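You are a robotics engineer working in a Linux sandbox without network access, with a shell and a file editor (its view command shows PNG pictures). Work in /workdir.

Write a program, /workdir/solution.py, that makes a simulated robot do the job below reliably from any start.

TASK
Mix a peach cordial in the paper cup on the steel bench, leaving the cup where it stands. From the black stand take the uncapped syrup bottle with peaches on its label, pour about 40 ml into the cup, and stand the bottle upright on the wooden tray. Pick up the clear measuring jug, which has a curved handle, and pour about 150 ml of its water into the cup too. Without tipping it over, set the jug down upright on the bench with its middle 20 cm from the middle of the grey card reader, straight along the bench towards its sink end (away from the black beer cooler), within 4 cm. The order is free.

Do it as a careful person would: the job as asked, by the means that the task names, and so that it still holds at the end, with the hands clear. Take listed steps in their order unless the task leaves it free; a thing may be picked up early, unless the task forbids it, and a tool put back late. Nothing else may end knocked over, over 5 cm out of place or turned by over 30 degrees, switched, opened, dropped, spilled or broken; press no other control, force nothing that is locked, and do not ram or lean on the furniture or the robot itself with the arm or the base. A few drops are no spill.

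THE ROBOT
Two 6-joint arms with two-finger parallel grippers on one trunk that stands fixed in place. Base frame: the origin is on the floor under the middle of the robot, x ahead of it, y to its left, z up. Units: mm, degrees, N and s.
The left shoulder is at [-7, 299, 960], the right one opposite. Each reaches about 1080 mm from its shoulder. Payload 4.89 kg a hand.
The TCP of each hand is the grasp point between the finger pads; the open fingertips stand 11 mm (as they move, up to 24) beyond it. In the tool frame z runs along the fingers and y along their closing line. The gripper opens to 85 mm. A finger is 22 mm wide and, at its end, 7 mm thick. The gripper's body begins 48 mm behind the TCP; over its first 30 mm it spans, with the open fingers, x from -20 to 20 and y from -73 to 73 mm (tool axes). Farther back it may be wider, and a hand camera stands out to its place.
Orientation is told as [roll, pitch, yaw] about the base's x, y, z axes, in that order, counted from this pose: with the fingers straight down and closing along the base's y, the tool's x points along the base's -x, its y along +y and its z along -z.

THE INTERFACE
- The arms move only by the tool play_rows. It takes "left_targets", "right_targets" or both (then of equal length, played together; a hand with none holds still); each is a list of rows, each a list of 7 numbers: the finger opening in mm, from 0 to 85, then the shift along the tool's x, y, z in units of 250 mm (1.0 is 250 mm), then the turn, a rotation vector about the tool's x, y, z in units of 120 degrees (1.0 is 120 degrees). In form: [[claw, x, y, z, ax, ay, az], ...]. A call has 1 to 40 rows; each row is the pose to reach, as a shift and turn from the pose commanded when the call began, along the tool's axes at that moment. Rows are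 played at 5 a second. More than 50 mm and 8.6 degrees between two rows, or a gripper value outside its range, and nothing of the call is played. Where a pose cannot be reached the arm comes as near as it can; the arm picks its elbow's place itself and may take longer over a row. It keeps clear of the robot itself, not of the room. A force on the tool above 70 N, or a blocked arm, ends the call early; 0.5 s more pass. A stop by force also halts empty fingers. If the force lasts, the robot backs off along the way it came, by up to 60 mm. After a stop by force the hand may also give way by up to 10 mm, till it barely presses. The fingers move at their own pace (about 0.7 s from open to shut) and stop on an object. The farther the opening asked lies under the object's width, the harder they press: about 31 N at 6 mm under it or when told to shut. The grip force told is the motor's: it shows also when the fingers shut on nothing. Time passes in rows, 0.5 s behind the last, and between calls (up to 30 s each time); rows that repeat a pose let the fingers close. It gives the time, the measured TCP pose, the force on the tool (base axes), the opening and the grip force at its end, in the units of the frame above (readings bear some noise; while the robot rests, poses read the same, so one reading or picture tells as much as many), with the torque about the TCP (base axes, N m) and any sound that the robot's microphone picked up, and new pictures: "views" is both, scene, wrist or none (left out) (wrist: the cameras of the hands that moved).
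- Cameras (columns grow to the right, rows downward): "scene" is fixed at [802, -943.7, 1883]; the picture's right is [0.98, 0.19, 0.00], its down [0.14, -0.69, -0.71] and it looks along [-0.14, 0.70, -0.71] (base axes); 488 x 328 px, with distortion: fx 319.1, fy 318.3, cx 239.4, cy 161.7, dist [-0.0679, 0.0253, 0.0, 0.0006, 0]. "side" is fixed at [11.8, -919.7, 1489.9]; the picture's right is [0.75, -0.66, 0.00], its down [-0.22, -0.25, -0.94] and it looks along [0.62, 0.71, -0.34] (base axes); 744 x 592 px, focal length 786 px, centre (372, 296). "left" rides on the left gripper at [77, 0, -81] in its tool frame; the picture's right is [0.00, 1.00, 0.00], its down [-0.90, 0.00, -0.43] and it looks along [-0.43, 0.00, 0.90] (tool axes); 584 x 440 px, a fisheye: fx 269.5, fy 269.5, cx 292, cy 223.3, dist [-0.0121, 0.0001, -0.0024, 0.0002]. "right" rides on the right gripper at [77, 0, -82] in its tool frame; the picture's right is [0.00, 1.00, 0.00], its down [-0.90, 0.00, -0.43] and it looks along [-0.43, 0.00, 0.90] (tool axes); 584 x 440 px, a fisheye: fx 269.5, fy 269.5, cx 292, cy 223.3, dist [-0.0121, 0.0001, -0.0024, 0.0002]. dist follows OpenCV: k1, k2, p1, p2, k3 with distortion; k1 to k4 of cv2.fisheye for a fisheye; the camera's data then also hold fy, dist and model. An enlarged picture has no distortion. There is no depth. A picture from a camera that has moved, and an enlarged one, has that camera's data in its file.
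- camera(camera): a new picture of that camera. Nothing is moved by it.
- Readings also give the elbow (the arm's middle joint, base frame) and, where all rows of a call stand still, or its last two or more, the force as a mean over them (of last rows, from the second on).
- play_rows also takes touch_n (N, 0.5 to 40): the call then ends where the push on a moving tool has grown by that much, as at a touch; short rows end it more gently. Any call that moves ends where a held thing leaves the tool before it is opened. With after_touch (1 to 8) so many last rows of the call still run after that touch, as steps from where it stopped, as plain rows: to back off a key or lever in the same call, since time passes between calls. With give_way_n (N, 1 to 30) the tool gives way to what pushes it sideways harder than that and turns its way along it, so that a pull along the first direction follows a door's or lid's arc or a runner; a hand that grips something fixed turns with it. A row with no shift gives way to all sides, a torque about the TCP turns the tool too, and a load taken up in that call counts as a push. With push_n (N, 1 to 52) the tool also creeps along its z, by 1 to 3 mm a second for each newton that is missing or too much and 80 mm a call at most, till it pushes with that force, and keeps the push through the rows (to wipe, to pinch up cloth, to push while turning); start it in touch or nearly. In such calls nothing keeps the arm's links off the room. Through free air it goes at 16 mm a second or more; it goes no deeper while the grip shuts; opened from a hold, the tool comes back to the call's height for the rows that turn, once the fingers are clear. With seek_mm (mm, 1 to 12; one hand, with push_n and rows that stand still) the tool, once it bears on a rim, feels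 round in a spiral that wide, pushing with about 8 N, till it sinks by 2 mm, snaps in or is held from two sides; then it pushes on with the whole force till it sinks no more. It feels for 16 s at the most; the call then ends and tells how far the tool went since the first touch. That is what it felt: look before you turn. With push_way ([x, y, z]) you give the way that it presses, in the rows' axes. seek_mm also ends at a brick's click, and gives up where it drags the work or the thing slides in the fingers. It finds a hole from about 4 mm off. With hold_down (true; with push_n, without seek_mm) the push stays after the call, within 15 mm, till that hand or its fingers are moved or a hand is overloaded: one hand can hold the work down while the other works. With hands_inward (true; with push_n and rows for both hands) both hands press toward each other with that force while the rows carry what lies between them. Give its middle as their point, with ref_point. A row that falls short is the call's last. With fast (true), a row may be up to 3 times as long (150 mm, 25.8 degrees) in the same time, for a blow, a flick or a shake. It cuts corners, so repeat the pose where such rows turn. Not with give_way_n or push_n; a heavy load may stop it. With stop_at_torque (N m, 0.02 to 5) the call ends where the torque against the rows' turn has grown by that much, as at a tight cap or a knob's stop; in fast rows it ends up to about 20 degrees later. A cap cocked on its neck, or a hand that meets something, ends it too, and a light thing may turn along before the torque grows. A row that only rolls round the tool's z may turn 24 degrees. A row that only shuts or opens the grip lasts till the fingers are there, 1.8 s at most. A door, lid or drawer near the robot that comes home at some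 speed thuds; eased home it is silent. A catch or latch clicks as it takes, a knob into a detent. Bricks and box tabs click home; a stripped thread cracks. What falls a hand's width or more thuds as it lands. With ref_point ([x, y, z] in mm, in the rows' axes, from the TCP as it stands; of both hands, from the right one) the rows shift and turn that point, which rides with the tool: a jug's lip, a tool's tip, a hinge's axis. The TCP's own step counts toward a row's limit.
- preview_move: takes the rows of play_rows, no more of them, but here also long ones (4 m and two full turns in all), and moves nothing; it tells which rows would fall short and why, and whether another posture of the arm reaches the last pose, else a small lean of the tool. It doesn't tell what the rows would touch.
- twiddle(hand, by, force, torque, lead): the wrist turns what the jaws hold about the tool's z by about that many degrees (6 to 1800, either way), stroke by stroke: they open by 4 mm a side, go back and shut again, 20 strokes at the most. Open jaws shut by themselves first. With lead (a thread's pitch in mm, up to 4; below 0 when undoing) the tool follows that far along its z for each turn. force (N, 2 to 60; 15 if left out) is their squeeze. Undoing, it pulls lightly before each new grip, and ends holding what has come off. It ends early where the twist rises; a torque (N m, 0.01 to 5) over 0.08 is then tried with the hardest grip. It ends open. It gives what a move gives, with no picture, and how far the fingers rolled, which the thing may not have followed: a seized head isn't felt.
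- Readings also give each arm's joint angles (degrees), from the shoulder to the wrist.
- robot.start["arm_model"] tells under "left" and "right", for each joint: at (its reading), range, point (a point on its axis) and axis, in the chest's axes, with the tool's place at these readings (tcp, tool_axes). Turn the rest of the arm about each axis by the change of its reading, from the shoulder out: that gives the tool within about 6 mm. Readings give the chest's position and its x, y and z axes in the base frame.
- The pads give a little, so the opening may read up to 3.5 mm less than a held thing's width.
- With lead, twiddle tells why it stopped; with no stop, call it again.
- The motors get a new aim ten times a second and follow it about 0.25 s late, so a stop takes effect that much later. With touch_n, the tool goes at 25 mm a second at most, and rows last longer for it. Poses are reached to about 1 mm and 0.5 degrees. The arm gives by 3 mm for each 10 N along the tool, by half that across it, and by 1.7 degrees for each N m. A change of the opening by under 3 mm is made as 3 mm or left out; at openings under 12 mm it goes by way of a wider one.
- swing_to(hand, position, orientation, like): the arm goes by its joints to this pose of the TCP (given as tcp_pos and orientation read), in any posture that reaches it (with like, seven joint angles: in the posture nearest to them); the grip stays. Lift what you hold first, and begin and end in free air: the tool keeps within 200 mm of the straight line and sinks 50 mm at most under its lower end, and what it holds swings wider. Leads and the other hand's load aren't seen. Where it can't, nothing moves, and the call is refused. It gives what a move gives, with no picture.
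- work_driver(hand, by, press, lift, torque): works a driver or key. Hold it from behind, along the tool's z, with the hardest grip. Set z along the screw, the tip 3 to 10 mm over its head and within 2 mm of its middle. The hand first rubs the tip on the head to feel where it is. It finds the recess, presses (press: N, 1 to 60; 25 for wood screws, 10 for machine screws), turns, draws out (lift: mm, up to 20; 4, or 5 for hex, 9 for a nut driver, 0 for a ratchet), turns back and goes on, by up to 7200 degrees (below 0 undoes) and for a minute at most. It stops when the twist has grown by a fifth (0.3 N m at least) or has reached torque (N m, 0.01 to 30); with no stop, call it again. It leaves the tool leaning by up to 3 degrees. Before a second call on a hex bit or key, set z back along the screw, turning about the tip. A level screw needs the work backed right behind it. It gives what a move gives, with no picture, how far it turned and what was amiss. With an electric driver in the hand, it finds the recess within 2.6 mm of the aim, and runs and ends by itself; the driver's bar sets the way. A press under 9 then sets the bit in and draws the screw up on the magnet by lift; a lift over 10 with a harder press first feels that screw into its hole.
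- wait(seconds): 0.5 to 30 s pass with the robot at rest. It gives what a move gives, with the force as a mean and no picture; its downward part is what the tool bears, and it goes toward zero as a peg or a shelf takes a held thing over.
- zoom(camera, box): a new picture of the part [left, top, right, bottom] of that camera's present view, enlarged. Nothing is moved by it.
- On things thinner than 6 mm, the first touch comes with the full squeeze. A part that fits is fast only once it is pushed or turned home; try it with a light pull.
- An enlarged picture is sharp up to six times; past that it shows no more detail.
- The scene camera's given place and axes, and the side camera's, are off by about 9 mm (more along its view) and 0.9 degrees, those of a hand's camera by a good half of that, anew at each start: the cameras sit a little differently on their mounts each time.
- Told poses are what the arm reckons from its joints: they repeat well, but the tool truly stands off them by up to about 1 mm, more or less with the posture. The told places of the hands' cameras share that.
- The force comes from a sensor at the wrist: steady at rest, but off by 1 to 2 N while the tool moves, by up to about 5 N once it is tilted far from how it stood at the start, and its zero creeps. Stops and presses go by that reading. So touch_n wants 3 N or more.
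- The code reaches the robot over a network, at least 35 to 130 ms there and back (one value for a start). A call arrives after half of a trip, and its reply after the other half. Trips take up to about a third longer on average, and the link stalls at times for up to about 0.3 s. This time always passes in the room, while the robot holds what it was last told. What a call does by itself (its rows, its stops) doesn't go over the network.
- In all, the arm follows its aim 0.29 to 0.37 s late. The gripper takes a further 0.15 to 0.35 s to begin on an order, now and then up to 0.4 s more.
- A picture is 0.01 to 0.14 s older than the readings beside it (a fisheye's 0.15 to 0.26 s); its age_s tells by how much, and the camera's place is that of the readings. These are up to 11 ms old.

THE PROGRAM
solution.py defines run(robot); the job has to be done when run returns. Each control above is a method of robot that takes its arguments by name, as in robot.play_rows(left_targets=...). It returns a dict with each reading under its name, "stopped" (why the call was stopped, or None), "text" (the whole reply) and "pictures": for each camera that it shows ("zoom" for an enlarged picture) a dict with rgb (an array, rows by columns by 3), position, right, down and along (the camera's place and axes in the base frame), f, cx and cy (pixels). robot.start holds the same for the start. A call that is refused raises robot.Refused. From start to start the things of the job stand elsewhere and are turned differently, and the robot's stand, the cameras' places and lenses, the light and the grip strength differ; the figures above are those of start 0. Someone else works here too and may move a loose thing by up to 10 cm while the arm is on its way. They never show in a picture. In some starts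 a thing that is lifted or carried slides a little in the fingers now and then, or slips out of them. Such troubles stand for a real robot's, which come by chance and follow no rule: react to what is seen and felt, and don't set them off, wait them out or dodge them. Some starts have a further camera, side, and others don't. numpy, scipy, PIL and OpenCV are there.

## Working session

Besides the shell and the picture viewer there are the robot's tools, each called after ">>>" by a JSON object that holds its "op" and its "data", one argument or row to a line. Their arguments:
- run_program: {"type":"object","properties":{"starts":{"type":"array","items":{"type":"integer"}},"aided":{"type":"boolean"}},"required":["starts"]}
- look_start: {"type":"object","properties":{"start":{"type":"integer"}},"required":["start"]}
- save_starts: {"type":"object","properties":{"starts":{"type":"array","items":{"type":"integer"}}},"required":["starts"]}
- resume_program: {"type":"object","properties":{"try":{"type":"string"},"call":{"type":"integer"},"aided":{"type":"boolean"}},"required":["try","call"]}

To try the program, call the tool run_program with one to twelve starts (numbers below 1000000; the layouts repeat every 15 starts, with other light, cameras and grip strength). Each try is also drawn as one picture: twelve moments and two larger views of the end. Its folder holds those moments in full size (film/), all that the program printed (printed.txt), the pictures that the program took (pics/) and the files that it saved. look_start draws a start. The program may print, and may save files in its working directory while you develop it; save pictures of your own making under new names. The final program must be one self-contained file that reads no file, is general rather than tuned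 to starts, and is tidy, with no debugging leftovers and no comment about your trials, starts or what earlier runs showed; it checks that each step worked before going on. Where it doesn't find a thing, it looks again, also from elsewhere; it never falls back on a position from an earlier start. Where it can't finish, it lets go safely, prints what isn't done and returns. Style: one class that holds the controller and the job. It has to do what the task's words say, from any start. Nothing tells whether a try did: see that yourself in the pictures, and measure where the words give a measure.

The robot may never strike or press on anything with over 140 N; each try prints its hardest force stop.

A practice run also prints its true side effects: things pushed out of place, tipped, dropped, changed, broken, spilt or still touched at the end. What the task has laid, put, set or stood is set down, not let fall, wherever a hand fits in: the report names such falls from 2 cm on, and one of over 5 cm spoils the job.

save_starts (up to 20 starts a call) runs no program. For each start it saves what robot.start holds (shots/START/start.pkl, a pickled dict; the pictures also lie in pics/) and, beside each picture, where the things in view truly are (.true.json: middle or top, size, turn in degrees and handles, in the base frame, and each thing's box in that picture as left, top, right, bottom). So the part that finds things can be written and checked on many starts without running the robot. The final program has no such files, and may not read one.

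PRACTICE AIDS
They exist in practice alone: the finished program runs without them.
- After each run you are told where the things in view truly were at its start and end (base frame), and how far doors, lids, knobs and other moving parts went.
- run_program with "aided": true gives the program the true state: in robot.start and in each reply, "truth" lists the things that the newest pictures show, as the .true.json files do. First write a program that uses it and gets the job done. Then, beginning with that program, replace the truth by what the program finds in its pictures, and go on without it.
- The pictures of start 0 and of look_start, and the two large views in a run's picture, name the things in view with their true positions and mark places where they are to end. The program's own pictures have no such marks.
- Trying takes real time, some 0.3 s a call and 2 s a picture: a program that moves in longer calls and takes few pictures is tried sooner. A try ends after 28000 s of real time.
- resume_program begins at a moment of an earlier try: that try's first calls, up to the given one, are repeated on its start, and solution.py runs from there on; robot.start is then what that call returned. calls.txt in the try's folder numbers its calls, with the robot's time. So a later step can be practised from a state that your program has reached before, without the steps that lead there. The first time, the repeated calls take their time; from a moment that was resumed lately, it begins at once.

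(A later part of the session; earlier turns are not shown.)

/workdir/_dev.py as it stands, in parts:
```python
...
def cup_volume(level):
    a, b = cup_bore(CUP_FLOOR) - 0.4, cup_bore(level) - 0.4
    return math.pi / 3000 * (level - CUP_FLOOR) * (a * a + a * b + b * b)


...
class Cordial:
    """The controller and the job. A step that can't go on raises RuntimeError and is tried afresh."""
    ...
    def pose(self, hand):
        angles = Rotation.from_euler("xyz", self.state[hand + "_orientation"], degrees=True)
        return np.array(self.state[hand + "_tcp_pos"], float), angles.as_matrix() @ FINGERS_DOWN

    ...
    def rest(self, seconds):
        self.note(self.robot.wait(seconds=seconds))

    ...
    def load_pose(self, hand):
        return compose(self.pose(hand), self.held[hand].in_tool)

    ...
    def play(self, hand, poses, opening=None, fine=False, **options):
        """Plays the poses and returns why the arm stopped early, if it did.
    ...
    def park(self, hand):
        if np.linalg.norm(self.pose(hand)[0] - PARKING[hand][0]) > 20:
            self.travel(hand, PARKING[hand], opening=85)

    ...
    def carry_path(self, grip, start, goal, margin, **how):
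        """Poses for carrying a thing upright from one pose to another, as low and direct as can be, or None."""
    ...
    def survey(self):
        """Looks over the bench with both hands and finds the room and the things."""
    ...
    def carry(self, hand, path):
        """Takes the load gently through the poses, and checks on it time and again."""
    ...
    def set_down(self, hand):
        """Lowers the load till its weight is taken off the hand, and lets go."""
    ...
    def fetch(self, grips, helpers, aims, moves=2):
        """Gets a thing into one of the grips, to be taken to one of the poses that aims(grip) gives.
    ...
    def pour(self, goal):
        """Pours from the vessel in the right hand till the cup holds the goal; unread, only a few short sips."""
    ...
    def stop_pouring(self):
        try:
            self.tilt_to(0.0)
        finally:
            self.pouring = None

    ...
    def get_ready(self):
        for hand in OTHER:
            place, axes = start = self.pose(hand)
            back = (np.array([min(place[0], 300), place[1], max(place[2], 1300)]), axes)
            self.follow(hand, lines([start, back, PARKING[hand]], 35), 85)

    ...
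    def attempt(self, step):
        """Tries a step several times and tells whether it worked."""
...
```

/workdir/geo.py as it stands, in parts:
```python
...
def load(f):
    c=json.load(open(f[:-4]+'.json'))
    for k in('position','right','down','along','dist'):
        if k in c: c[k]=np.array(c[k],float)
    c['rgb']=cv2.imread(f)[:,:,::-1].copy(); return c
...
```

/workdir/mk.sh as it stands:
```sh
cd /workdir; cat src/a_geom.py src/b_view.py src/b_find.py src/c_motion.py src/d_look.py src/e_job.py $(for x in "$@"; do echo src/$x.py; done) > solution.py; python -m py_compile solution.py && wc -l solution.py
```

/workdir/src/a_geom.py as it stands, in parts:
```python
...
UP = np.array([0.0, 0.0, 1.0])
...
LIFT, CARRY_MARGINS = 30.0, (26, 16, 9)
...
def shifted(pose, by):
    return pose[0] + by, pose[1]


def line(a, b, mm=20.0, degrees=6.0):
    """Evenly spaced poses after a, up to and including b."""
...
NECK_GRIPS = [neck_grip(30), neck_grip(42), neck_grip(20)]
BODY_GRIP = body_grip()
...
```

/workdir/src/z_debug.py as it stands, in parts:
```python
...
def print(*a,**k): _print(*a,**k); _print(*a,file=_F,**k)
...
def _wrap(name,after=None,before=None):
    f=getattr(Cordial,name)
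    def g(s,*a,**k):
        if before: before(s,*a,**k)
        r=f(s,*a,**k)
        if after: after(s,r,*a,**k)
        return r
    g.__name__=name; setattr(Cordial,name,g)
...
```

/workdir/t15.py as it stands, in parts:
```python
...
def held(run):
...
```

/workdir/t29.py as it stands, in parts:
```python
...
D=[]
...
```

>>> {"op": "run_program", "data": {
  "starts": [122,127,117],
  "aided": true
}}

```text
start 122: the program ran to its end; ended at 752 s after 484 calls; force stops 0; side effects: none; picture: runs/029_start122/film.png
truly, at the start (base frame, mm): peach syrup bottle middle [766.0, 481.0, 1058.0], turned -48.0 degrees; paper cup middle [573.0, 78.0, 956.0], turned 1.0 degrees; serving tray top [998.0, -336.0, 909.0], turned 91.0 degrees; measuring jug middle [579.0, -349.0, 972.0], turned 5.0 degrees; steel work bench top [770.0, -410.0, 900.0], turned -90.0 degrees; chilled water tap handle middle [553.0, 648.0, 1339.0], turned to 0.0 degrees (shut 0.0, open 48.0); water flow lever middle [585.0, 613.0, 1274.0], turned to 80.0 degrees (shut 0.0, open 90.0); beer tap handle middle [553.0, 733.0, 1345.0], turned to 0.0 degrees (shut 0.0, open 48.0); faceted tumbler middle [546.0, 651.0, 1021.0], turned -80.0 degrees; paper towel middle [569.0, 688.0, 971.0], its own corners [[496.0, 825.0, 973.0], [496.0, 569.0, 947.0], [642.0, 562.0, 950.0], [642.0, 825.0, 974.0]], 96% lying open; wooden sign holder middle [304.0, 982.0, 1228.0], turned -30.0 degrees; ham sandwich sign middle [306.0, 988.0, 1289.0], turned -30.0 degrees; tall beer glass middle [688.0, 501.0, 979.0], turned 75.0 degrees; card reader enter key middle [514.0, -86.0, 925.0], slid to -0.0 (shut 0.0, open 2.0); card reader zero key middle [514.0, -69.0, 925.0], slid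 to -0.0 (shut 0.0, open 2.0); card reader nine key middle [531.0, -86.0, 928.0], slid to -0.0 (shut 0.0, open 2.0)
truly, at the end (base frame, mm): peach syrup bottle middle [999.0, -341.0, 1067.0], turned -120.0 degrees; paper cup middle [573.0, 78.0, 956.0], turned 1.0 degrees; serving tray top [998.0, -336.0, 909.0], turned 91.0 degrees; measuring jug middle [594.0, -273.0, 972.0], turned -32.0 degrees; steel work bench top [770.0, -410.0, 900.0], turned -90.0 degrees
truly, parts that move: chilled water tap handle turns from 0 (shut) to 48 (open) degrees: 0 at the start, 0 to 0 on the way, 0 at the end; water flow lever turns from 0 (shut) to 90 (open) degrees: 80 at the start, 80 to 80 on the way, 80 at the end; beer tap handle turns from 0 (shut) to 48 (open) degrees: 0 at the start, 0 to 0 on the way, 0 at the end; card reader enter key slides from 0 (shut) to 2 (open) mm: -0 at the start, -0 to -0 on the way, -0 at the end; card reader zero key slides from 0 (shut) to 2 (open) mm: -0 at the start, -0 to -0 on the way, -0 at the end; card reader nine key slides from 0 (shut) to 2 (open) mm: -0 at the start, -0 to -0 on the way, -0 at the end; card reader cancel key slides from 0 (shut) to 2 (open) mm: -0 at the start, -0 to -0 on the way, -0 at the end; card reader seven key slides from 0 (shut) to 2 (open) mm: -0 at the start, -0 to -0 on the way, -0 at the end
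WEIGH bottle [650. 638. 645. 663. 686. 659.] mean 657 cup 0
[223] see cup 0.00  REJECTED
[223] see cup 0.00  REJECTED
[223] see cup 0.00  REJECTED
WEIGH bottle [596. 594. 576. 612. 637. 601.] mean 603 cup 37
WEIGH jug [452. 433. 462. 431. 443. 436.] mean 443 cup 37
WEIGH jug [291. 316. 283. 318. 292. 308.] mean 301 cup 186
Done: 37 ml of syrup and 149 ml of water.

start 127: the program ran to its end; ended at 938 s after 590 calls; force stops 0; side effects: none; picture: runs/029_start127/film.png
truly, at the start (base frame, mm): peach syrup bottle middle [766.0, 331.0, 1058.0], turned -48.0 degrees; paper cup middle [531.0, 121.0, 956.0], turned -44.0 degrees; serving tray top [960.0, -525.0, 909.0], turned -90.0 degrees; measuring jug middle [590.0, -496.0, 972.0], turned -174.0 degrees; steel work bench top [770.0, -560.0, 900.0], turned -90.0 degrees
truly, at the end (base frame, mm): peach syrup bottle middle [965.0, -526.0, 1067.0], turned -175.0 degrees; paper cup middle [531.0, 121.0, 956.0], turned -44.0 degrees; serving tray top [960.0, -525.0, 909.0], turned -90.0 degrees; measuring jug middle [818.0, -188.0, 972.0], turned -177.0 degrees; steel work bench top [770.0, -560.0, 900.0], turned -90.0 degrees; chilled water tap handle middle [553.0, 498.0, 1339.0], turned to 0.0 degrees (shut 0.0, open 48.0); water flow lever middle [585.0, 463.0, 1274.0], turned to 80.0 degrees (shut 0.0, open 90.0); beer tap handle middle [553.0, 583.0, 1345.0], turned to 0.0 degrees (shut 0.0, open 48.0)
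truly, parts that move: chilled water tap handle turns from 0 (shut) to 48 (open) degrees: 0 at the start, 0 to 0 on the way, 0 at the end; water flow lever turns from 0 (shut) to 90 (open) degrees: 80 at the start, 80 to 80 on the way, 80 at the end; beer tap handle turns from 0 (shut) to 48 (open) degrees: 0 at the start, 0 to 0 on the way, 0 at the end; card reader cancel key slides from 0 (shut) to 2 (open) mm: -0 at the start, -0 to -0 on the way, -0 at the end; card reader zero key slides from 0 (shut) to 2 (open) mm: -0 at the start, -0 to -0 on the way, -0 at the end; card reader seven key slides from 0 (shut) to 2 (open) mm: -0 at the start, -0 to -0 on the way, -0 at the end; card reader enter key slides from 0 (shut) to 2 (open) mm: -0 at the start, -0 to -0 on the way, -0 at the end; card reader one key slides from 0 (shut) to 2 (open) mm: -0 at the start, -0 to -0 on the way, -0 at the end
WEIGH bottle [600. 644. 639. 620. 618. 669.] mean 632 cup 0
WEIGH bottle [595. 584. 636. 605. 660. 679.] mean 626 cup 0
add syrup: the bottle has slipped in the right hand
WEIGH bottle [670. 674. 703. 600. 608. 603.] mean 643 cup 0
WEIGH bottle [544. 573. 629. 587. 591. 544.] mean 578 cup 38
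WEIGH jug [556. 495. 579. 530. 519. 544.] mean 537 cup 38
WEIGH jug [400. 446. 381. 429. 507. 413.] mean 429 cup 184
Done: 38 ml of syrup and 145 ml of water.

start 117: the program ran to its end; ended at 799 s after 494 calls; force stops 0; side effects: none; picture: runs/029_start117/film.png
truly, at the start (base frame, mm): peach syrup bottle middle [766.0, 331.0, 1058.0], turned -48.0 degrees; paper cup middle [724.0, 96.0, 956.0], turned -51.0 degrees; serving tray top [884.0, -513.0, 909.0], turned 90.0 degrees; measuring jug middle [516.0, -382.0, 972.0], turned 7.0 degrees; steel work bench top [770.0, -560.0, 900.0], turned -90.0 degrees; card reader cancel key middle [517.0, -41.0, 925.0], slid to -0.0 (shut 0.0, open 2.0); card reader seven key middle [534.0, -41.0, 928.0], slid to -0.0 (shut 0.0, open 2.0); card reader zero key middle [517.0, -58.0, 925.0], slid to -0.0 (shut 0.0, open 2.0); card reader four key middle [550.0, -41.0, 931.0], slid to -0.0 (shut 0.0, open 2.0); card reader eight key middle [534.0, -58.0, 928.0], slid to -0.0 (shut 0.0, open 2.0); card reader enter key middle [517.0, -74.0, 925.0], slid to -0.0 (shut 0.0, open 2.0); card reader five key middle [550.0, -58.0, 931.0], slid to -0.0 (shut 0.0, open 2.0); card reader one key middle [566.0, -41.0, 934.0], slid to -0.0 (shut 0.0, open 2.0); card reader nine key middle [534.0, -74.0, 928.0], slid to -0.0 (shut 0.0, open 2.0); card reader two key middle [566.0, -58.0, 934.0], slid to -0.0 (shut 0.0, open 2.0); card reader six key middle [550.0, -74.0, 931.0], slid to -0.0 (shut 0.0, open 2.0)
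truly, at the end (base frame, mm): peach syrup bottle middle [883.0, -513.0, 1067.0], turned -154.0 degrees; paper cup middle [724.0, 96.0, 956.0], turned -51.0 degrees; serving tray top [884.0, -513.0, 909.0], turned 90.0 degrees; measuring jug middle [606.0, -254.0, 972.0], turned -40.0 degrees; steel work bench top [770.0, -560.0, 900.0], turned -90.0 degrees; chilled water tap handle middle [553.0, 498.0, 1339.0], turned to 0.0 degrees (shut 0.0, open 48.0); water flow lever middle [585.0, 463.0, 1274.0], turned to 80.0 degrees (shut 0.0, open 90.0); beer tap handle middle [553.0, 583.0, 1345.0], turned to 0.0 degrees (shut 0.0, open 48.0)
truly, parts that move: card reader cancel key slides from 0 (shut) to 2 (open) mm: -0 at the start, -0 to -0 on the way, -0 at the end; card reader seven key slides from 0 (shut) to 2 (open) mm: -0 at the start, -0 to -0 on the way, -0 at the end; card reader zero key slides from 0 (shut) to 2 (open) mm: -0 at the start, -0 to -0 on the way, -0 at the end; card reader four key slides from 0 (shut) to 2 (open) mm: -0 at the start, -0 to -0 on the way, -0 at the end; card reader eight key slides from 0 (shut) to 2 (open) mm: -0 at the start, -0 to -0 on the way, -0 at the end; card reader enter key slides from 0 (shut) to 2 (open) mm: -0 at the start, -0 to -0 on the way, -0 at the end; card reader five key slides from 0 (shut) to 2 (open) mm: -0 at the start, -0 to -0 on the way, -0 at the end; card reader one key slides from 0 (shut) to 2 (open) mm: -0 at the start, -0 to -0 on the way, -0 at the end
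WEIGH bottle [686. 708. 640. 659. 648. 718.] mean 676 cup 0
WEIGH bottle [594. 608. 581. 615. 624. 599.] mean 603 cup 37
WEIGH jug [496. 507. 462. 440. 450. 460.] mean 469 cup 37
WEIGH jug [376. 330. 369. 371. 390. 364.] mean 367 cup 183
Done: 37 ml of syrup and 147 ml of water.
```

```bash
cd /workdir && cat > src/x_weigh.py <<'E'

def _weigh(s):
    h='right'; load=s.held[h]; down=s.pose(h); up=shifted(down,22*UP); F=[]; N=16
    def f(): s.rest(0.8); F.append([-s.state['right_mean force'][2],*s.state['right_ft_torque'][:2]])
    for k in range(N+1):
        s.play(h,[down]*3,load.opening); f()
        s.play(h,[down]*4,0)
        if k==N: break
        s.play(h,line(down,up,8)); f(); s.play(h,line(up,down,5))
    F=np.array(F); D=F[1::2]-(F[0:-1:2]+F[2::2])/2; W=D[:,0]/9.81e-3; T=np.hypot(D[:,1],D[:,2])*1000
    print('WEIGH',load.thing,'g',round(W.mean()),'+-',round(W.std()/N**.5),'Nmm',round(np.median(T)),'+-',round(T.std()/N**.5),'cup',round(cup_volume(s.level)),W.round())
def _p(s,r,g):
    if 'right' in s.held:
        up=s.pose('right'); s.play('right',line(up,shifted(up,(900.5-s.load_pose('right')[0][2])*UP),4)); _weigh(s); s.play('right',line(s.pose('right'),up,8))
_wrap('pick',_p)
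_wrap('release',None,lambda s,h:h=='right' and h in s.held and _weigh(s))
E
sh mk.sh z_debug x_weigh; for s in 122 127 117; do grep -A3 "way.*180$" runs/029_start$s/log.txt | cut -c1-330; done; grep -A3 "see cup 0.00" runs/029_start122/log.txt | head
```

```text
1933 solution.py
[583] way 170 180
 50.2:38(99) 58.2:38(99) 59.2:38(99) 60.2:38(75) 61.2:35(78) 62.2:-(34)
 54.2:54(98) 62.2:55(88) 63.2:61(98) 64.2:73(92) 65.2:85(91) 66.2:98(88) 67.0:110(90) 67.6:121(85) 68.1:132(95) 68.4:141(95) 68.6:147(98) 68.9:152(90) 69.2:155(94) 69.5:161(98) 69.8:164(99) 70.1:169(99) 70.4:174(96) 70.7:177(97) 71.0:179(90) 71.3:183(97)
 62.1:186(95)
[772] way 30 180
 40.8:42(95) 48.8:42(95) 49.8:42(93) 50.8:42(93) 51.8:42(92) 52.8:41(90) 53.8:41(91) 54.8:42(90) 55.8:32(96) 56.8:-(40)
 48.8:50(95) 56.8:50(90) 57.8:58(90) 58.8:69(90) 59.8:82(89) 60.8:97(91) 61.6:117(94) 62.0:134(93) 62.0:143(96) 62.1:150(95) 62.3:157(95) 62.5:162(99) 62.8:168(95) 63.1:175(97) 63.4:181(94)
 54.2:184(97)
[643] way 120 180
[646] IN HAND jug [ 0.1 16.5 -7.4] tilt 53 told 47 z 97 w 10.5
 47.6:45(97) 55.6:-(28)
 47.6:64(98) 55.6:63(99) 56.6:69(97) 57.6:78(88) 58.6:90(88) 59.6:104(89) 60.4:121(93) 60.8:133(95) 61.0:145(96) 61.1:155(97) 61.1:161(98) 61.2:168(96) 61.5:171(99) 61.8:175(94)[670] IN HAND jug [ 0.5 16.5 -3.4] tilt 65 told 62 z 136 w 9.9
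[223] see cup 0.00  REJECTED
[223] see cup 0.00  REJECTED
[223] see cup 0.00  REJECTED
[230] see cup 0.94 [569.6  80.1] 0 err [-3.4  2.1] 
[245] carried 6.3/-0
[251] see cup 0.81 [570.7  81.4] 0 err [-2.3  3.4] 
```

>>> {"op": "run_program", "data": {
  "starts": [122,127,117],
  "aided": true
}}

```text
start 122: the program ran to its end; ended at 1091 s after 730 calls; force stops 0; side effects: none; picture: runs/030_start122/film.png
truly, at the start (base frame, mm): peach syrup bottle middle [766.0, 481.0, 1058.0], turned -48.0 degrees; paper cup middle [573.0, 78.0, 956.0], turned 1.0 degrees; serving tray top [998.0, -336.0, 909.0], turned 91.0 degrees; measuring jug middle [579.0, -349.0, 972.0], turned 5.0 degrees; steel work bench top [770.0, -410.0, 900.0], turned -90.0 degrees; chilled water tap handle middle [553.0, 648.0, 1339.0], turned to 0.0 degrees (shut 0.0, open 48.0); water flow lever middle [585.0, 613.0, 1274.0], turned to 80.0 degrees (shut 0.0, open 90.0); beer tap handle middle [553.0, 733.0, 1345.0], turned to 0.0 degrees (shut 0.0, open 48.0); faceted tumbler middle [546.0, 651.0, 1021.0], turned -80.0 degrees; paper towel middle [569.0, 688.0, 971.0], its own corners [[496.0, 825.0, 973.0], [496.0, 569.0, 947.0], [642.0, 562.0, 950.0], [642.0, 825.0, 974.0]], 96% lying open; wooden sign holder middle [304.0, 982.0, 1228.0], turned -30.0 degrees; ham sandwich sign middle [306.0, 988.0, 1289.0], turned -30.0 degrees; tall beer glass middle [688.0, 501.0, 979.0], turned 75.0 degrees; card reader enter key middle [514.0, -86.0, 925.0], slid to -0.0 (shut 0.0, open 2.0); card reader zero key middle [514.0, -69.0, 925.0], slid to -0.0 (shut 0.0, open 2.0); card reader nine key middle [531.0, -86.0, 928.0], slid to -0.0 (shut 0.0, open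 2.0)
truly, at the end (base frame, mm): peach syrup bottle middle [1009.0, -337.0, 1067.0], turned -114.0 degrees; paper cup middle [573.0, 78.0, 956.0], turned 1.0 degrees; serving tray top [998.0, -336.0, 909.0], turned 91.0 degrees; measuring jug middle [596.0, -269.0, 972.0], turned -29.0 degrees; steel work bench top [770.0, -410.0, 900.0], turned -90.0 degrees
truly, parts that move: chilled water tap handle turns from 0 (shut) to 48 (open) degrees: 0 at the start, 0 to 0 on the way, 0 at the end; water flow lever turns from 0 (shut) to 90 (open) degrees: 80 at the start, 80 to 80 on the way, 80 at the end; beer tap handle turns from 0 (shut) to 48 (open) degrees: 0 at the start, 0 to 0 on the way, 0 at the end; card reader enter key slides from 0 (shut) to 2 (open) mm: -0 at the start, -0 to -0 on the way, -0 at the end; card reader zero key slides from 0 (shut) to 2 (open) mm: -0 at the start, -0 to -0 on the way, -0 at the end; card reader nine key slides from 0 (shut) to 2 (open) mm: -0 at the start, -0 to -0 on the way, -0 at the end; card reader cancel key slides from 0 (shut) to 2 (open) mm: -0 at the start, -0 to -0 on the way, -0 at the end; card reader seven key slides from 0 (shut) to 2 (open) mm: -0 at the start, -0 to -0 on the way, -0 at the end
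WEIGH bottle g 659 +- 4 Nmm 23 +- 5 cup 0 [662. 654. 683. 634. 661. 704. 650. 666. 649. 640. 649. 654. 652. 648. 662. 680.]
WEIGH bottle g 598 +- 4 Nmm 26 +- 4 cup 45 [613. 595. 618. 588. 597. 625. 590. 573. 595. 578. 580. 592. 607. 621. 611. 583.]
WEIGH jug g 447 +- 6 Nmm 391 +- 5 cup 45 [487. 466. 428. 436. 422. 444. 467. 462. 420. 438. 502. 453. 445. 445. 430. 413.]
WEIGH jug g 290 +- 6 Nmm 236 +- 4 cup 193 [280. 316. 297. 343. 300. 277. 298. 294. 253. 256. 263. 327. 279. 287. 301. 274.]
Done: 45 ml of syrup and 148 ml of water.

start 127: the program ran to its end; ended at 1099 s after 706 calls; force stops 0; side effects: none; picture: runs/030_start127/film.png
truly, at the start (base frame, mm): peach syrup bottle middle [766.0, 331.0, 1058.0], turned -48.0 degrees; paper cup middle [531.0, 121.0, 956.0], turned -44.0 degrees; serving tray top [960.0, -525.0, 909.0], turned -90.0 degrees; measuring jug middle [590.0, -496.0, 972.0], turned -174.0 degrees; steel work bench top [770.0, -560.0, 900.0], turned -90.0 degrees
truly, at the end (base frame, mm): peach syrup bottle middle [962.0, -526.0, 1067.0], turned -140.0 degrees; paper cup middle [531.0, 121.0, 956.0], turned -44.0 degrees; serving tray top [960.0, -525.0, 909.0], turned -90.0 degrees; measuring jug middle [818.0, -190.0, 972.0], turned -176.0 degrees; steel work bench top [770.0, -560.0, 900.0], turned -90.0 degrees; chilled water tap handle middle [553.0, 498.0, 1339.0], turned to 0.0 degrees (shut 0.0, open 48.0); water flow lever middle [585.0, 463.0, 1274.0], turned to 80.0 degrees (shut 0.0, open 90.0); beer tap handle middle [553.0, 583.0, 1345.0], turned to 0.0 degrees (shut 0.0, open 48.0)
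truly, parts that move: chilled water tap handle turns from 0 (shut) to 48 (open) degrees: 0 at the start, 0 to 0 on the way, 0 at the end; water flow lever turns from 0 (shut) to 90 (open) degrees: 80 at the start, 80 to 80 on the way, 80 at the end; beer tap handle turns from 0 (shut) to 48 (open) degrees: 0 at the start, 0 to 0 on the way, 0 at the end; beer flow lever turns from 0 (shut) to 90 (open) degrees: 80 at the start, 80 to 80 on the way, 80 at the end; card reader cancel key slides from 0 (shut) to 2 (open) mm: -0 at the start, -0 to -0 on the way, -0 at the end; card reader zero key slides from 0 (shut) to 2 (open) mm: -0 at the start, -0 to -0 on the way, -0 at the end; card reader seven key slides from 0 (shut) to 2 (open) mm: -0 at the start, -0 to -0 on the way, -0 at the end; card reader one key slides from 0 (shut) to 2 (open) mm: -0 at the start, -0 to -0 on the way, -0 at the end
WEIGH bottle g 642 +- 8 Nmm 93 +- 11 cup 0 [617. 599. 595. 662. 598. 638. 693. 658. 653. 614. 686. 617. 644. 665. 637. 695.]
WEIGH bottle g 587 +- 7 Nmm 59 +- 9 cup 41 [574. 560. 597. 611. 564. 623. 611. 560. 558. 579. 581. 589. 637. 568. 544. 635.]
WEIGH jug g 545 +- 12 Nmm 449 +- 8 cup 41 [540. 574. 620. 595. 519. 615. 576. 472. 600. 522. 546. 541. 560. 483. 472. 488.]
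WEIGH jug g 387 +- 5 Nmm 323 +- 6 cup 187 [333. 399. 397. 377. 398. 408. 394. 351. 424. 378. 382. 389. 364. 394. 407. 396.]
Done: 41 ml of syrup and 147 ml of water.

start 117: the program ran to its end; ended at 1145 s after 737 calls; force stops 0; side effects: none; picture: runs/030_start117/film.png
truly, at the start (base frame, mm): peach syrup bottle middle [766.0, 331.0, 1058.0], turned -48.0 degrees; paper cup middle [724.0, 96.0, 956.0], turned -51.0 degrees; serving tray top [884.0, -513.0, 909.0], turned 90.0 degrees; measuring jug middle [516.0, -382.0, 972.0], turned 7.0 degrees; steel work bench top [770.0, -560.0, 900.0], turned -90.0 degrees; card reader cancel key middle [517.0, -41.0, 925.0], slid to -0.0 (shut 0.0, open 2.0); card reader seven key middle [534.0, -41.0, 928.0], slid to -0.0 (shut 0.0, open 2.0); card reader zero key middle [517.0, -58.0, 925.0], slid to -0.0 (shut 0.0, open 2.0); card reader four key middle [550.0, -41.0, 931.0], slid to -0.0 (shut 0.0, open 2.0); card reader eight key middle [534.0, -58.0, 928.0], slid to -0.0 (shut 0.0, open 2.0); card reader enter key middle [517.0, -74.0, 925.0], slid to -0.0 (shut 0.0, open 2.0); card reader five key middle [550.0, -58.0, 931.0], slid to -0.0 (shut 0.0, open 2.0); card reader one key middle [566.0, -41.0, 934.0], slid to -0.0 (shut 0.0, open 2.0); card reader nine key middle [534.0, -74.0, 928.0], slid to -0.0 (shut 0.0, open 2.0); card reader two key middle [566.0, -58.0, 934.0], slid to -0.0 (shut 0.0, open 2.0); card reader six key middle [550.0, -74.0, 931.0], slid to -0.0 (shut 0.0, open 2.0)
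truly, at the end (base frame, mm): peach syrup bottle middle [900.0, -514.0, 1067.0], turned -155.0 degrees; paper cup middle [724.0, 96.0, 956.0], turned -51.0 degrees; serving tray top [884.0, -513.0, 909.0], turned 90.0 degrees; measuring jug middle [600.0, -260.0, 972.0], turned -44.0 degrees; steel work bench top [770.0, -560.0, 900.0], turned -90.0 degrees; chilled water tap handle middle [553.0, 498.0, 1339.0], turned to 0.0 degrees (shut 0.0, open 48.0); water flow lever middle [585.0, 463.0, 1274.0], turned to 80.0 degrees (shut 0.0, open 90.0); beer tap handle middle [553.0, 583.0, 1345.0], turned to 0.0 degrees (shut 0.0, open 48.0)
truly, parts that move: card reader cancel key slides from 0 (shut) to 2 (open) mm: -0 at the start, -0 to -0 on the way, -0 at the end; card reader seven key slides from 0 (shut) to 2 (open) mm: -0 at the start, -0 to -0 on the way, -0 at the end; card reader zero key slides from 0 (shut) to 2 (open) mm: -0 at the start, -0 to -0 on the way, -0 at the end; card reader four key slides from 0 (shut) to 2 (open) mm: -0 at the start, -0 to -0 on the way, -0 at the end; card reader eight key slides from 0 (shut) to 2 (open) mm: -0 at the start, -0 to -0 on the way, -0 at the end; card reader enter key slides from 0 (shut) to 2 (open) mm: -0 at the start, -0 to -0 on the way, -0 at the end; card reader five key slides from 0 (shut) to 2 (open) mm: -0 at the start, -0 to -0 on the way, -0 at the end; card reader one key slides from 0 (shut) to 2 (open) mm: -0 at the start, -0 to -0 on the way, -0 at the end
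WEIGH bottle g 689 +- 7 Nmm 79 +- 13 cup 0 [683. 716. 695. 687. 691. 666. 669. 755. 729. 692. 647. 685. 704. 673. 660. 671.]
WEIGH bottle g 622 +- 5 Nmm 45 +- 5 cup 37 [616. 588. 610. 637. 579. 620. 622. 625. 605. 633. 629. 623. 615. 640. 674. 630.]
WEIGH jug g 593 +- 8 Nmm 473 +- 7 cup 37 [631. 593. 531. 589. 561. 542. 608. 646. 617. 657. 573. 564. 596. 583. 595. 601.]
WEIGH jug g 453 +- 6 Nmm 354 +- 5 cup 182 [459. 423. 443. 467. 486. 461. 446. 423. 444. 493. 479. 472. 445. 464. 397. 448.]
Done: 37 ml of syrup and 145 ml of water.
```

```bash
cd /workdir && cat > src/x_weigh2.py <<'E'

def _weigh(s,N=30):
    h='right'; load=s.held[h]; up=s.pose(h); down=shifted(up,(900.5-s.load_pose(h)[0][2])*UP); s.play(h,line(up,down,4)); up=shifted(down,12*UP); F=[]
    def f(): s.rest(0.8); F.append(-s.state['right_mean force'][2])
    for k in range(N+1):
        s.play(h,[down]*2,load.opening); f()
        s.play(h,[down]*3,0)
        if k==N: break
        s.play(h,line(down,up,8)); f(); s.play(h,line(up,down,5))
    s.play(h,line(down,shifted(down,LIFT*UP),8))
    F=np.array(F); W=(F[1::2]-(F[0:-1:2]+F[2::2])/2)/9.81e-3
    print('WEIGH',load.thing,'g',round(W.mean(),1),'+-',round(W.std()/N**.5,1),'cup',round(cup_volume(s.level)),'level',round(s.level,1))
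def _run(s):
    s.get_ready(); s.survey()
    s.attempt(lambda:s.fetch([BODY_GRIP],NECK_GRIPS,s.pour_starts))
    home=s.load_pose('right'); _weigh(s)
    for goal in (20,40,110,186):
        try: s.pour(goal)
        except RuntimeError as e: print(e); s.stop_pouring()
        s.park('left')
        s.carry('right',s.carry_path(s.held['right'],s.load_pose('right'),home,16)); _weigh(s)
    s.set_down('right')
Cordial.run=_run
E
sh mk.sh z_debug x_weigh2
```

```text
1940 solution.py
```

>>> {"op": "run_program", "data": {
  "starts": [122,117],
  "aided": true
}}

```text
start 122: the program ran to its end; ended at 2033 s after 1679 calls; force stops 0; side effects: none; picture: runs/031_start122/film.png
truly, at the start (base frame, mm): peach syrup bottle middle [766.0, 481.0, 1058.0], turned -48.0 degrees; paper cup middle [573.0, 78.0, 956.0], turned 1.0 degrees; serving tray top [998.0, -336.0, 909.0], turned 91.0 degrees; measuring jug middle [579.0, -349.0, 972.0], turned 5.0 degrees; steel work bench top [770.0, -410.0, 900.0], turned -90.0 degrees; chilled water tap handle middle [553.0, 648.0, 1339.0], turned to 0.0 degrees (shut 0.0, open 48.0); water flow lever middle [585.0, 613.0, 1274.0], turned to 80.0 degrees (shut 0.0, open 90.0); beer tap handle middle [553.0, 733.0, 1345.0], turned to 0.0 degrees (shut 0.0, open 48.0); faceted tumbler middle [546.0, 651.0, 1021.0], turned -80.0 degrees; paper towel middle [569.0, 688.0, 971.0], its own corners [[496.0, 825.0, 973.0], [496.0, 569.0, 947.0], [642.0, 562.0, 950.0], [642.0, 825.0, 974.0]], 96% lying open; wooden sign holder middle [304.0, 982.0, 1228.0], turned -30.0 degrees; ham sandwich sign middle [306.0, 988.0, 1289.0], turned -30.0 degrees; tall beer glass middle [688.0, 501.0, 979.0],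 turned 75.0 degrees; card reader enter key middle [514.0, -86.0, 925.0], slid to -0.0 (shut 0.0, open 2.0); card reader zero key middle [514.0, -69.0, 925.0], slid to -0.0 (shut 0.0, open 2.0); card reader nine key middle [531.0, -86.0, 928.0], slid to -0.0 (shut 0.0, open 2.0)
truly, at the end (base frame, mm): peach syrup bottle middle [722.0, 226.0, 1058.0], turned -62.0 degrees; paper cup middle [573.0, 78.0, 956.0], turned 1.0 degrees; serving tray top [998.0, -336.0, 909.0], turned 91.0 degrees; measuring jug middle [579.0, -349.0, 972.0], turned 5.0 degrees; steel work bench top [770.0, -410.0, 900.0], turned -90.0 degrees; card reader one key middle [563.0, -53.0, 934.0], slid to -0.0 (shut 0.0, open 2.0); card reader middle [588.0, -69.0, 926.0], turned -90.0 degrees; card reader two key middle [563.0, -69.0, 934.0], slid to -0.0 (shut 0.0, open 2.0); card reader four key middle [547.0, -53.0, 931.0], slid to -0.0 (shut 0.0, open 2.0); card reader three key middle [563.0, -86.0, 934.0], slid to -0.0 (shut 0.0, open 2.0); card reader five key middle [547.0, -69.0, 931.0], slid to -0.0 (shut 0.0, open 2.0); card reader seven key middle [531.0, -53.0, 928.0], slid to -0.0 (shut 0.0, open 2.0); card reader six key middle [547.0, -86.0, 931.0], slid to -0.0 (shut 0.0, open 2.0); card reader eight key middle [531.0, -69.0, 928.0], slid to -0.0 (shut 0.0, open 2.0); card reader cancel key middle [514.0, -53.0, 925.0], slid to -0.0 (shut 0.0, open 2.0); card reader nine key middle [531.0, -86.0, 928.0], slid to -0.0 (shut 0.0, open 2.0)
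truly, parts that move: chilled water tap handle turns from 0 (shut) to 48 (open) degrees: 0 at the start, 0 to 0 on the way, 0 at the end; water flow lever turns from 0 (shut) to 90 (open) degrees: 80 at the start, 80 to 80 on the way, 80 at the end; beer tap handle turns from 0 (shut) to 48 (open) degrees: 0 at the start, 0 to 0 on the way, 0 at the end; card reader enter key slides from 0 (shut) to 2 (open) mm: -0 at the start, -0 to -0 on the way, -0 at the end; card reader zero key slides from 0 (shut) to 2 (open) mm: -0 at the start, -0 to -0 on the way, -0 at the end; card reader nine key slides from 0 (shut) to 2 (open) mm: -0 at the start, -0 to -0 on the way, -0 at the end; card reader cancel key slides from 0 (shut) to 2 (open) mm: -0 at the start, -0 to -0 on the way, -0 at the end; card reader seven key slides from 0 (shut) to 2 (open) mm: -0 at the start, -0 to -0 on the way, -0 at the end
WEIGH bottle g 656.2 +- 3.3 cup 0 level 2.5
WEIGH bottle g 638.1 +- 3.6 cup 19 level 9.8
WEIGH bottle g 609.0 +- 3.0 cup 37 level 15.9
the bottle gives no more
WEIGH bottle g 515.2 +- 3.7 cup 103 level 37.2
the bottle gives no more
WEIGH bottle g 518.9 +- 3.1 cup 104 level 37.5

start 117: the program crashed; ended at 1775 s after 1362 calls; force stops 0; side effects: syrup peach is still touched; picture: runs/031_start117/film.png
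truly, at the start (base frame, mm): peach syrup bottle middle [766.0, 331.0, 1058.0], turned -48.0 degrees; paper cup middle [724.0, 96.0, 956.0], turned -51.0 degrees; serving tray top [884.0, -513.0, 909.0], turned 90.0 degrees; measuring jug middle [516.0, -382.0, 972.0], turned 7.0 degrees; steel work bench top [770.0, -560.0, 900.0], turned -90.0 degrees; card reader cancel key middle [517.0, -41.0, 925.0], slid to -0.0 (shut 0.0, open 2.0); card reader seven key middle [534.0, -41.0, 928.0], slid to -0.0 (shut 0.0, open 2.0); card reader zero key middle [517.0, -58.0, 925.0], slid to -0.0 (shut 0.0, open 2.0); card reader four key middle [550.0, -41.0, 931.0], slid to -0.0 (shut 0.0, open 2.0); card reader eight key middle [534.0, -58.0, 928.0], slid to -0.0 (shut 0.0, open 2.0); card reader enter key middle [517.0, -74.0, 925.0], slid to -0.0 (shut 0.0, open 2.0); card reader five key middle [550.0, -58.0, 931.0], slid to -0.0 (shut 0.0, open 2.0); card reader one key middle [566.0, -41.0, 934.0], slid to -0.0 (shut 0.0, open 2.0); card reader nine key middle [534.0, -74.0, 928.0], slid to -0.0 (shut 0.0, open 2.0); card reader two key middle [566.0, -58.0, 934.0], slid to -0.0 (shut 0.0, open 2.0); card reader six key middle [550.0, -74.0, 931.0], slid to -0.0 (shut 0.0, open 2.0)
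truly, at the end (base frame, mm): peach syrup bottle middle [673.0, 208.0, 1087.0], turned -83.0 degrees; paper cup middle [724.0, 96.0, 956.0], turned -51.0 degrees; serving tray top [884.0, -513.0, 909.0], turned 90.0 degrees; measuring jug middle [516.0, -382.0, 972.0], turned 7.0 degrees; steel work bench top [770.0, -560.0, 900.0], turned -90.0 degrees; tall beer glass middle [688.0, 351.0, 979.0], turned 75.0 degrees; strawberry syrup bottle middle [851.0, 332.0, 1058.0], turned -28.0 degrees; card reader one key middle [566.0, -41.0, 934.0], slid to -0.0 (shut 0.0, open 2.0); syrup bottle cap middle [851.0, 332.0, 1206.0], turned -28.0 degrees; card reader four key middle [550.0, -41.0, 931.0], slid to -0.0 (shut 0.0, open 2.0); card reader middle [591.0, -58.0, 926.0], turned -90.0 degrees; card reader two key middle [566.0, -58.0, 934.0], slid to -0.0 (shut 0.0, open 2.0); card reader seven key middle [534.0, -41.0, 928.0], slid to -0.0 (shut 0.0, open 2.0); card reader five key middle [550.0, -58.0, 931.0], slid to -0.0 (shut 0.0, open 2.0); card reader cancel key middle [517.0, -41.0, 925.0], slid to -0.0 (shut 0.0, open 2.0); card reader three key middle [566.0, -74.0, 934.0], slid to -0.0 (shut 0.0, open 2.0)
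truly, parts that move: card reader cancel key slides from 0 (shut) to 2 (open) mm: -0 at the start, -0 to -0 on the way, -0 at the end; card reader seven key slides from 0 (shut) to 2 (open) mm: -0 at the start, -0 to -0 on the way, -0 at the end; card reader zero key slides from 0 (shut) to 2 (open) mm: -0 at the start, -0 to -0 on the way, -0 at the end; card reader four key slides from 0 (shut) to 2 (open) mm: -0 at the start, -0 to -0 on the way, -0 at the end; card reader eight key slides from 0 (shut) to 2 (open) mm: -0 at the start, -0 to -0 on the way, -0 at the end; card reader enter key slides from 0 (shut) to 2 (open) mm: -0 at the start, -0 to -0 on the way, -0 at the end; card reader five key slides from 0 (shut) to 2 (open) mm: -0 at the start, -0 to -0 on the way, -0 at the end; card reader one key slides from 0 (shut) to 2 (open) mm: -0 at the start, -0 to -0 on the way, -0 at the end
WEIGH bottle g 682.0 +- 4.7 cup 0 level 2.5
WEIGH bottle g 643.2 +- 4.4 cup 18 level 9.4
WEIGH bottle g 623.2 +- 4.5 cup 40 level 17.2
the bottle gives no more
WEIGH bottle g 567.0 +- 4.4 cup 94 level 34.4
the right hand has lost its hold
Traceback (most recent call last):
  File "solution.py", line 1935, in _run
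    try: s.pour(goal)
         ~~~~~~^^^^^^
  File "solution.py", line 1730, in pour
    tilt = self.sip(rule, tilt, goal)
  File "solution.py", line 1872, in g
    r=f(s,*a,**k)
  File "solution.py", line 1701, in sip
    self.tilt_to(tilt)
    ~~~~~~~~~~~~^^^^^^
  File "solution.py", line 1872, in g
    r=f(s,*a,**k)
  File "solution.py", line 1675, in tilt_to
    self.follow("right", lines([self.aim["right"]] + poses, 30), fine=True)
    ~~~~~~~~~~~^^^^^^^^^^^^^^^^^^^^^^^^^^^^^^^^^^^^^^^^^^^^^^^^^^^^^^^^^^^^
  File "solution.py", line 1087, in follow
    raise RuntimeError(f"the {hand} hand has lost its hold")
RuntimeError: the right hand has lost its hold

During handling of the above exception, another exception occurred:

Traceback (most recent call last):
  File "solution.py", line 1851, in run
    Cordial(robot).run()
    ~~~~~~~~~~~~~~~~~~^^
  File "solution.py", line 1936, in _run
    except RuntimeError as e: print(e); s.stop_pouring()
                                        ~~~~~~~~~~~~~~^^
  File "solution.py", line 1872, in g
    r=f(s,*a,**k)
  File "solution.py", line 1735, in stop_pouring
    self.tilt_to(0.0)
    ~~~~~~~~~~~~^^^^^
  File "solution.py", line 1872, in g
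    r=f(s,*a,**k)
  File "solution.py", line 1675, in tilt_to
    self.follow("right", lines([self.aim["right"]] + poses, 30), fine=True)
    ~~~~~~~~~~~^^^^^^^^^^^^^^^^^^^^^^^^^^^^^^^^^^^^^^^^^^^^^^^^^^^^^^^^^^^^
  File "solution.py", line 1087, in follow
    raise RuntimeError(f"the {hand} hand has lost its hold")
RuntimeError: the right hand has lost its hold
```

```bash
cd /workdir && tail -22 runs/031_start117/log.txt | cut -c1-500; tail -12 runs/031_start117/calls.txt; ls runs/031_start117/pics | grep png | tail -5
```

```text
 102.8:92(94) 110.8:92(93) 111.1:92(91) 111.4:92(93) 111.8:92(94) 112.0:92(92)
 102.8:92(91) 110.8:92(94) 111.1:93(95) 111.4:92(94) 111.7:93(94) 112.0:93(95)
 102.8:93(95) 110.8:93(95) 111.1:93(95) 111.4:93(95) 111.7:93(94) 112.0:93(95)
 102.8:93(91) 110.8:93(95) 111.1:93(95) 111.4:93(94) 111.7:93(95) 112.0:93(95)
 102.8:93(95) 110.8:93(95) 111.1:93(95) 111.4:93(95) 111.7:93(95) 112.0:93(95)
 102.8:93(95) 110.8:93(95) 111.1:94(95) 111.4:93(95) 111.7:93(94) 112.0:93(95)
 102.8:94(95) 110.8:94(95) 111.1:94(95) 111.4:94(95) 111.7:94(95) 112.0:94(94) 112.0:94(95)
the bottle gives no more
[1411] IN HAND bottle [26.9  2.8  1.3] tilt 1 told 0 z 30 w 68.3

[1428] carried 5.8/6 5.9/6
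[1445] IN HAND bottle [23.4  2.5 -0.9] tilt 0 told 0 z 1 w 70.0
[1518] IN HAND bottle [27.6  2.3 -0.9] tilt 0 told 0 z 12 w 68.0
[1640] IN HAND bottle [31.6  2.4 -0.6] tilt 1 told 0 z 12 w 65.6
[1671] IN HAND bottle [27.6  4.  -0.5] tilt 0 told 0 z 1 w 85.3
WEIGH bottle g 567.0 +- 4.4 cup 94 level 34.4
[1726] carried 5.8/6 5.9/6
[1732] see cup 0.87 [722.7  99.8] 0 err [-1.3  3.8] 
[1732] way 310 90
[1737] IN HAND bottle [30.4 -0.1 -3.7] tilt 81 told 81 z 101 w 66.3
 81.6:94(95) 89.6:94(95) 90.3:94(95) 91.0:94(95) 91.7:94(95) 92.4:94(95) 93.1:94(95) 93.8:94(95) 94.5:94(95) 95.2:94(95) 95.9:93(95) 96.6:93(95) 97.3:94(95) 98.0:94(95) 98.7:94(95) 99.4:93(95) 100.1:93(95) 100.8:94(95) 101.5:93(95) 102.2:93(95) 102.9:93(95) 103.6:93(95) 104.3:94(95) 105.0:94(95) 105.7:94(95) 106.4:93(95)the right hand has lost its hold
[1775] IN HAND bottle [30.   3.3 -1.1] tilt 1 told 0 z 30 w 66.0
1351 1763.0 s play_rows
1352 1763.0 s zoom
1353 1764.0 s play_rows
1354 1764.1 s zoom
1355 1765.1 s play_rows
1356 1765.1 s zoom
1357 1766.2 s play_rows
1358 1766.2 s zoom
1359 1767.2 s play_rows
1360 1767.3 s zoom
1361 1768.3 s play_rows
1362 1774.6 s play_rows
990_zoom.png
992_zoom.png
994_zoom.png
996_zoom.png
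998_zoom.png
```

View /workdir/runs/031_start117/film.png

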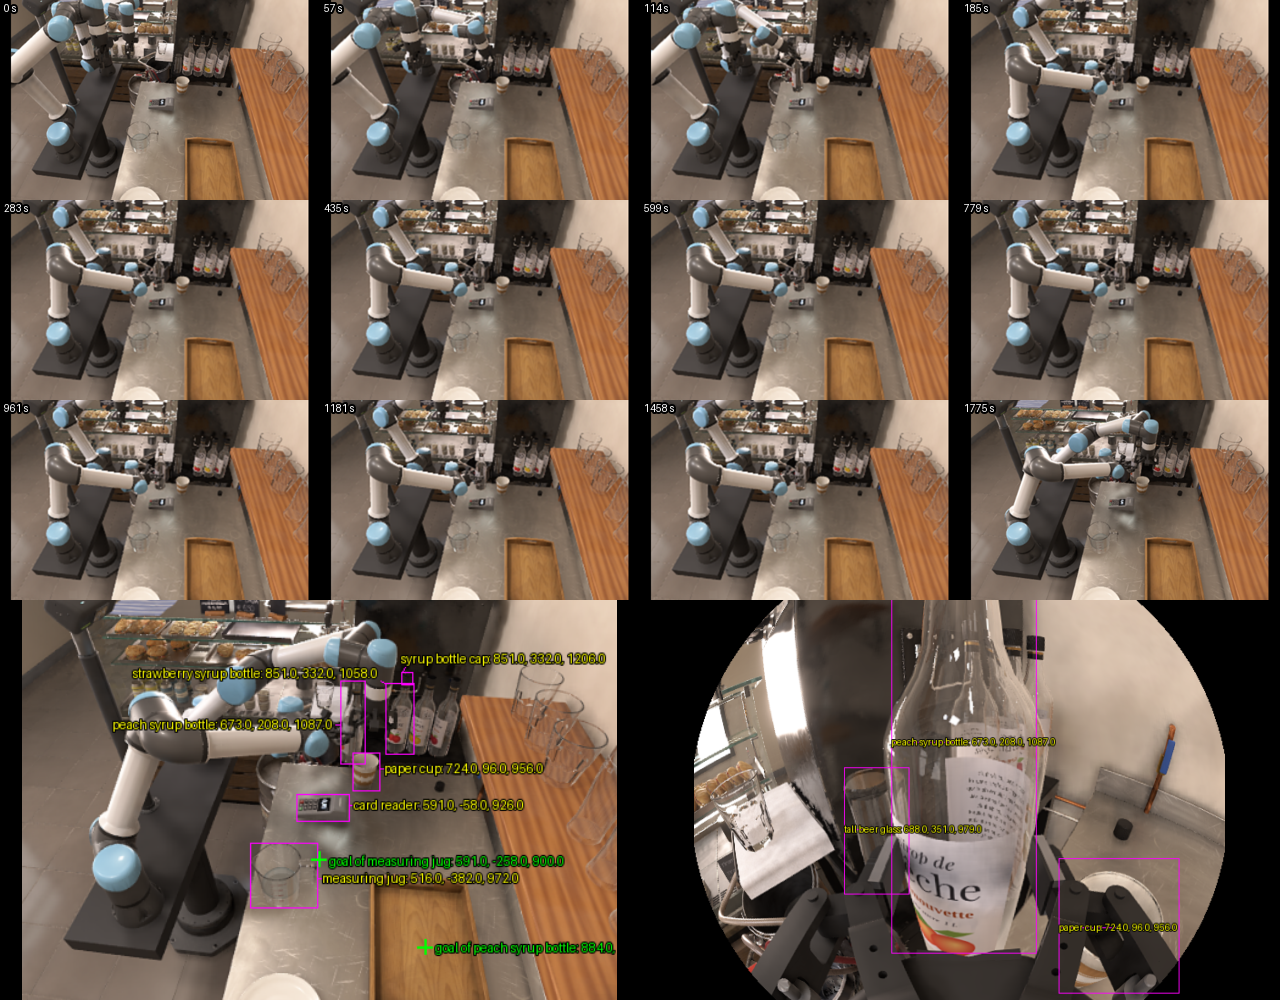

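```bash
cd /workdir && ls && cat mk.sh && wc -l src/*.py && cat ed.py
```

```text
__pycache__
_dev.py
dev.py
ed.py
fake.py
geo.py
kin.py
lib0.py
mk.sh
mont.py
pics
pics.py
runs
shots
solution.py
src
start0
t1.py
t10.py
t11.py
t12.py
t13.py
t14.py
t15.py
t16.py
t17.py
t18.py
t18b.py
t19.py
t2.py
t20.py
t21.py
t22.py
t23.py
t24.py
t25.py
t26.py
t27.py
t28.py
t29.py
t3.py
t30.py
t30b.py
t31.py
t32.py
t33.py
t34.py
t35.py
t36.py
t37.py
t38.py
t39.py
t4.py
t40.py
t5.py
t6.py
t7.py
t8.py
t9.py
truth.py
v
cd /workdir; cat src/a_geom.py src/b_view.py src/b_find.py src/c_motion.py src/d_look.py src/e_job.py $(for x in "$@"; do echo src/$x.py; done) > solution.py; python -m py_compile solution.py && wc -l solution.py
   488 src/a_geom.py
   340 src/b_find.py
   167 src/b_view.py
   248 src/c_motion.py
   146 src/d_look.py
    76 src/d_plan.py
   462 src/e_job.py
    35 src/x_dump.py
    50 src/x_exp.py
    79 src/x_exp2.py
    41 src/x_grip.py
    29 src/x_prev.py
    19 src/x_prof.py
    15 src/x_rim.py
    20 src/x_survey.py
    16 src/x_weigh.py
    23 src/x_weigh2.py
    66 src/z_debug.py
  2320 total
A='src/a_geom.py'; V='src/b_view.py'; F='src/b_find.py'; C='src/c_motion.py'; L='src/d_look.py'; J='src/e_job.py'; Z='src/z_debug.py'
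def sub(f,a,b):
    s=open(f).read(); assert s.count(a)==1,(f,s.count(a),a); open(f,'w').write(s.replace(a,b))
def swap(f,first,nxt,new):
    s=open(f).read(); i=s.index(first); j=s.index(nxt,i+len(first)) if nxt else len(s); open(f,'w').write(s[:i]+new+s[j:])
```

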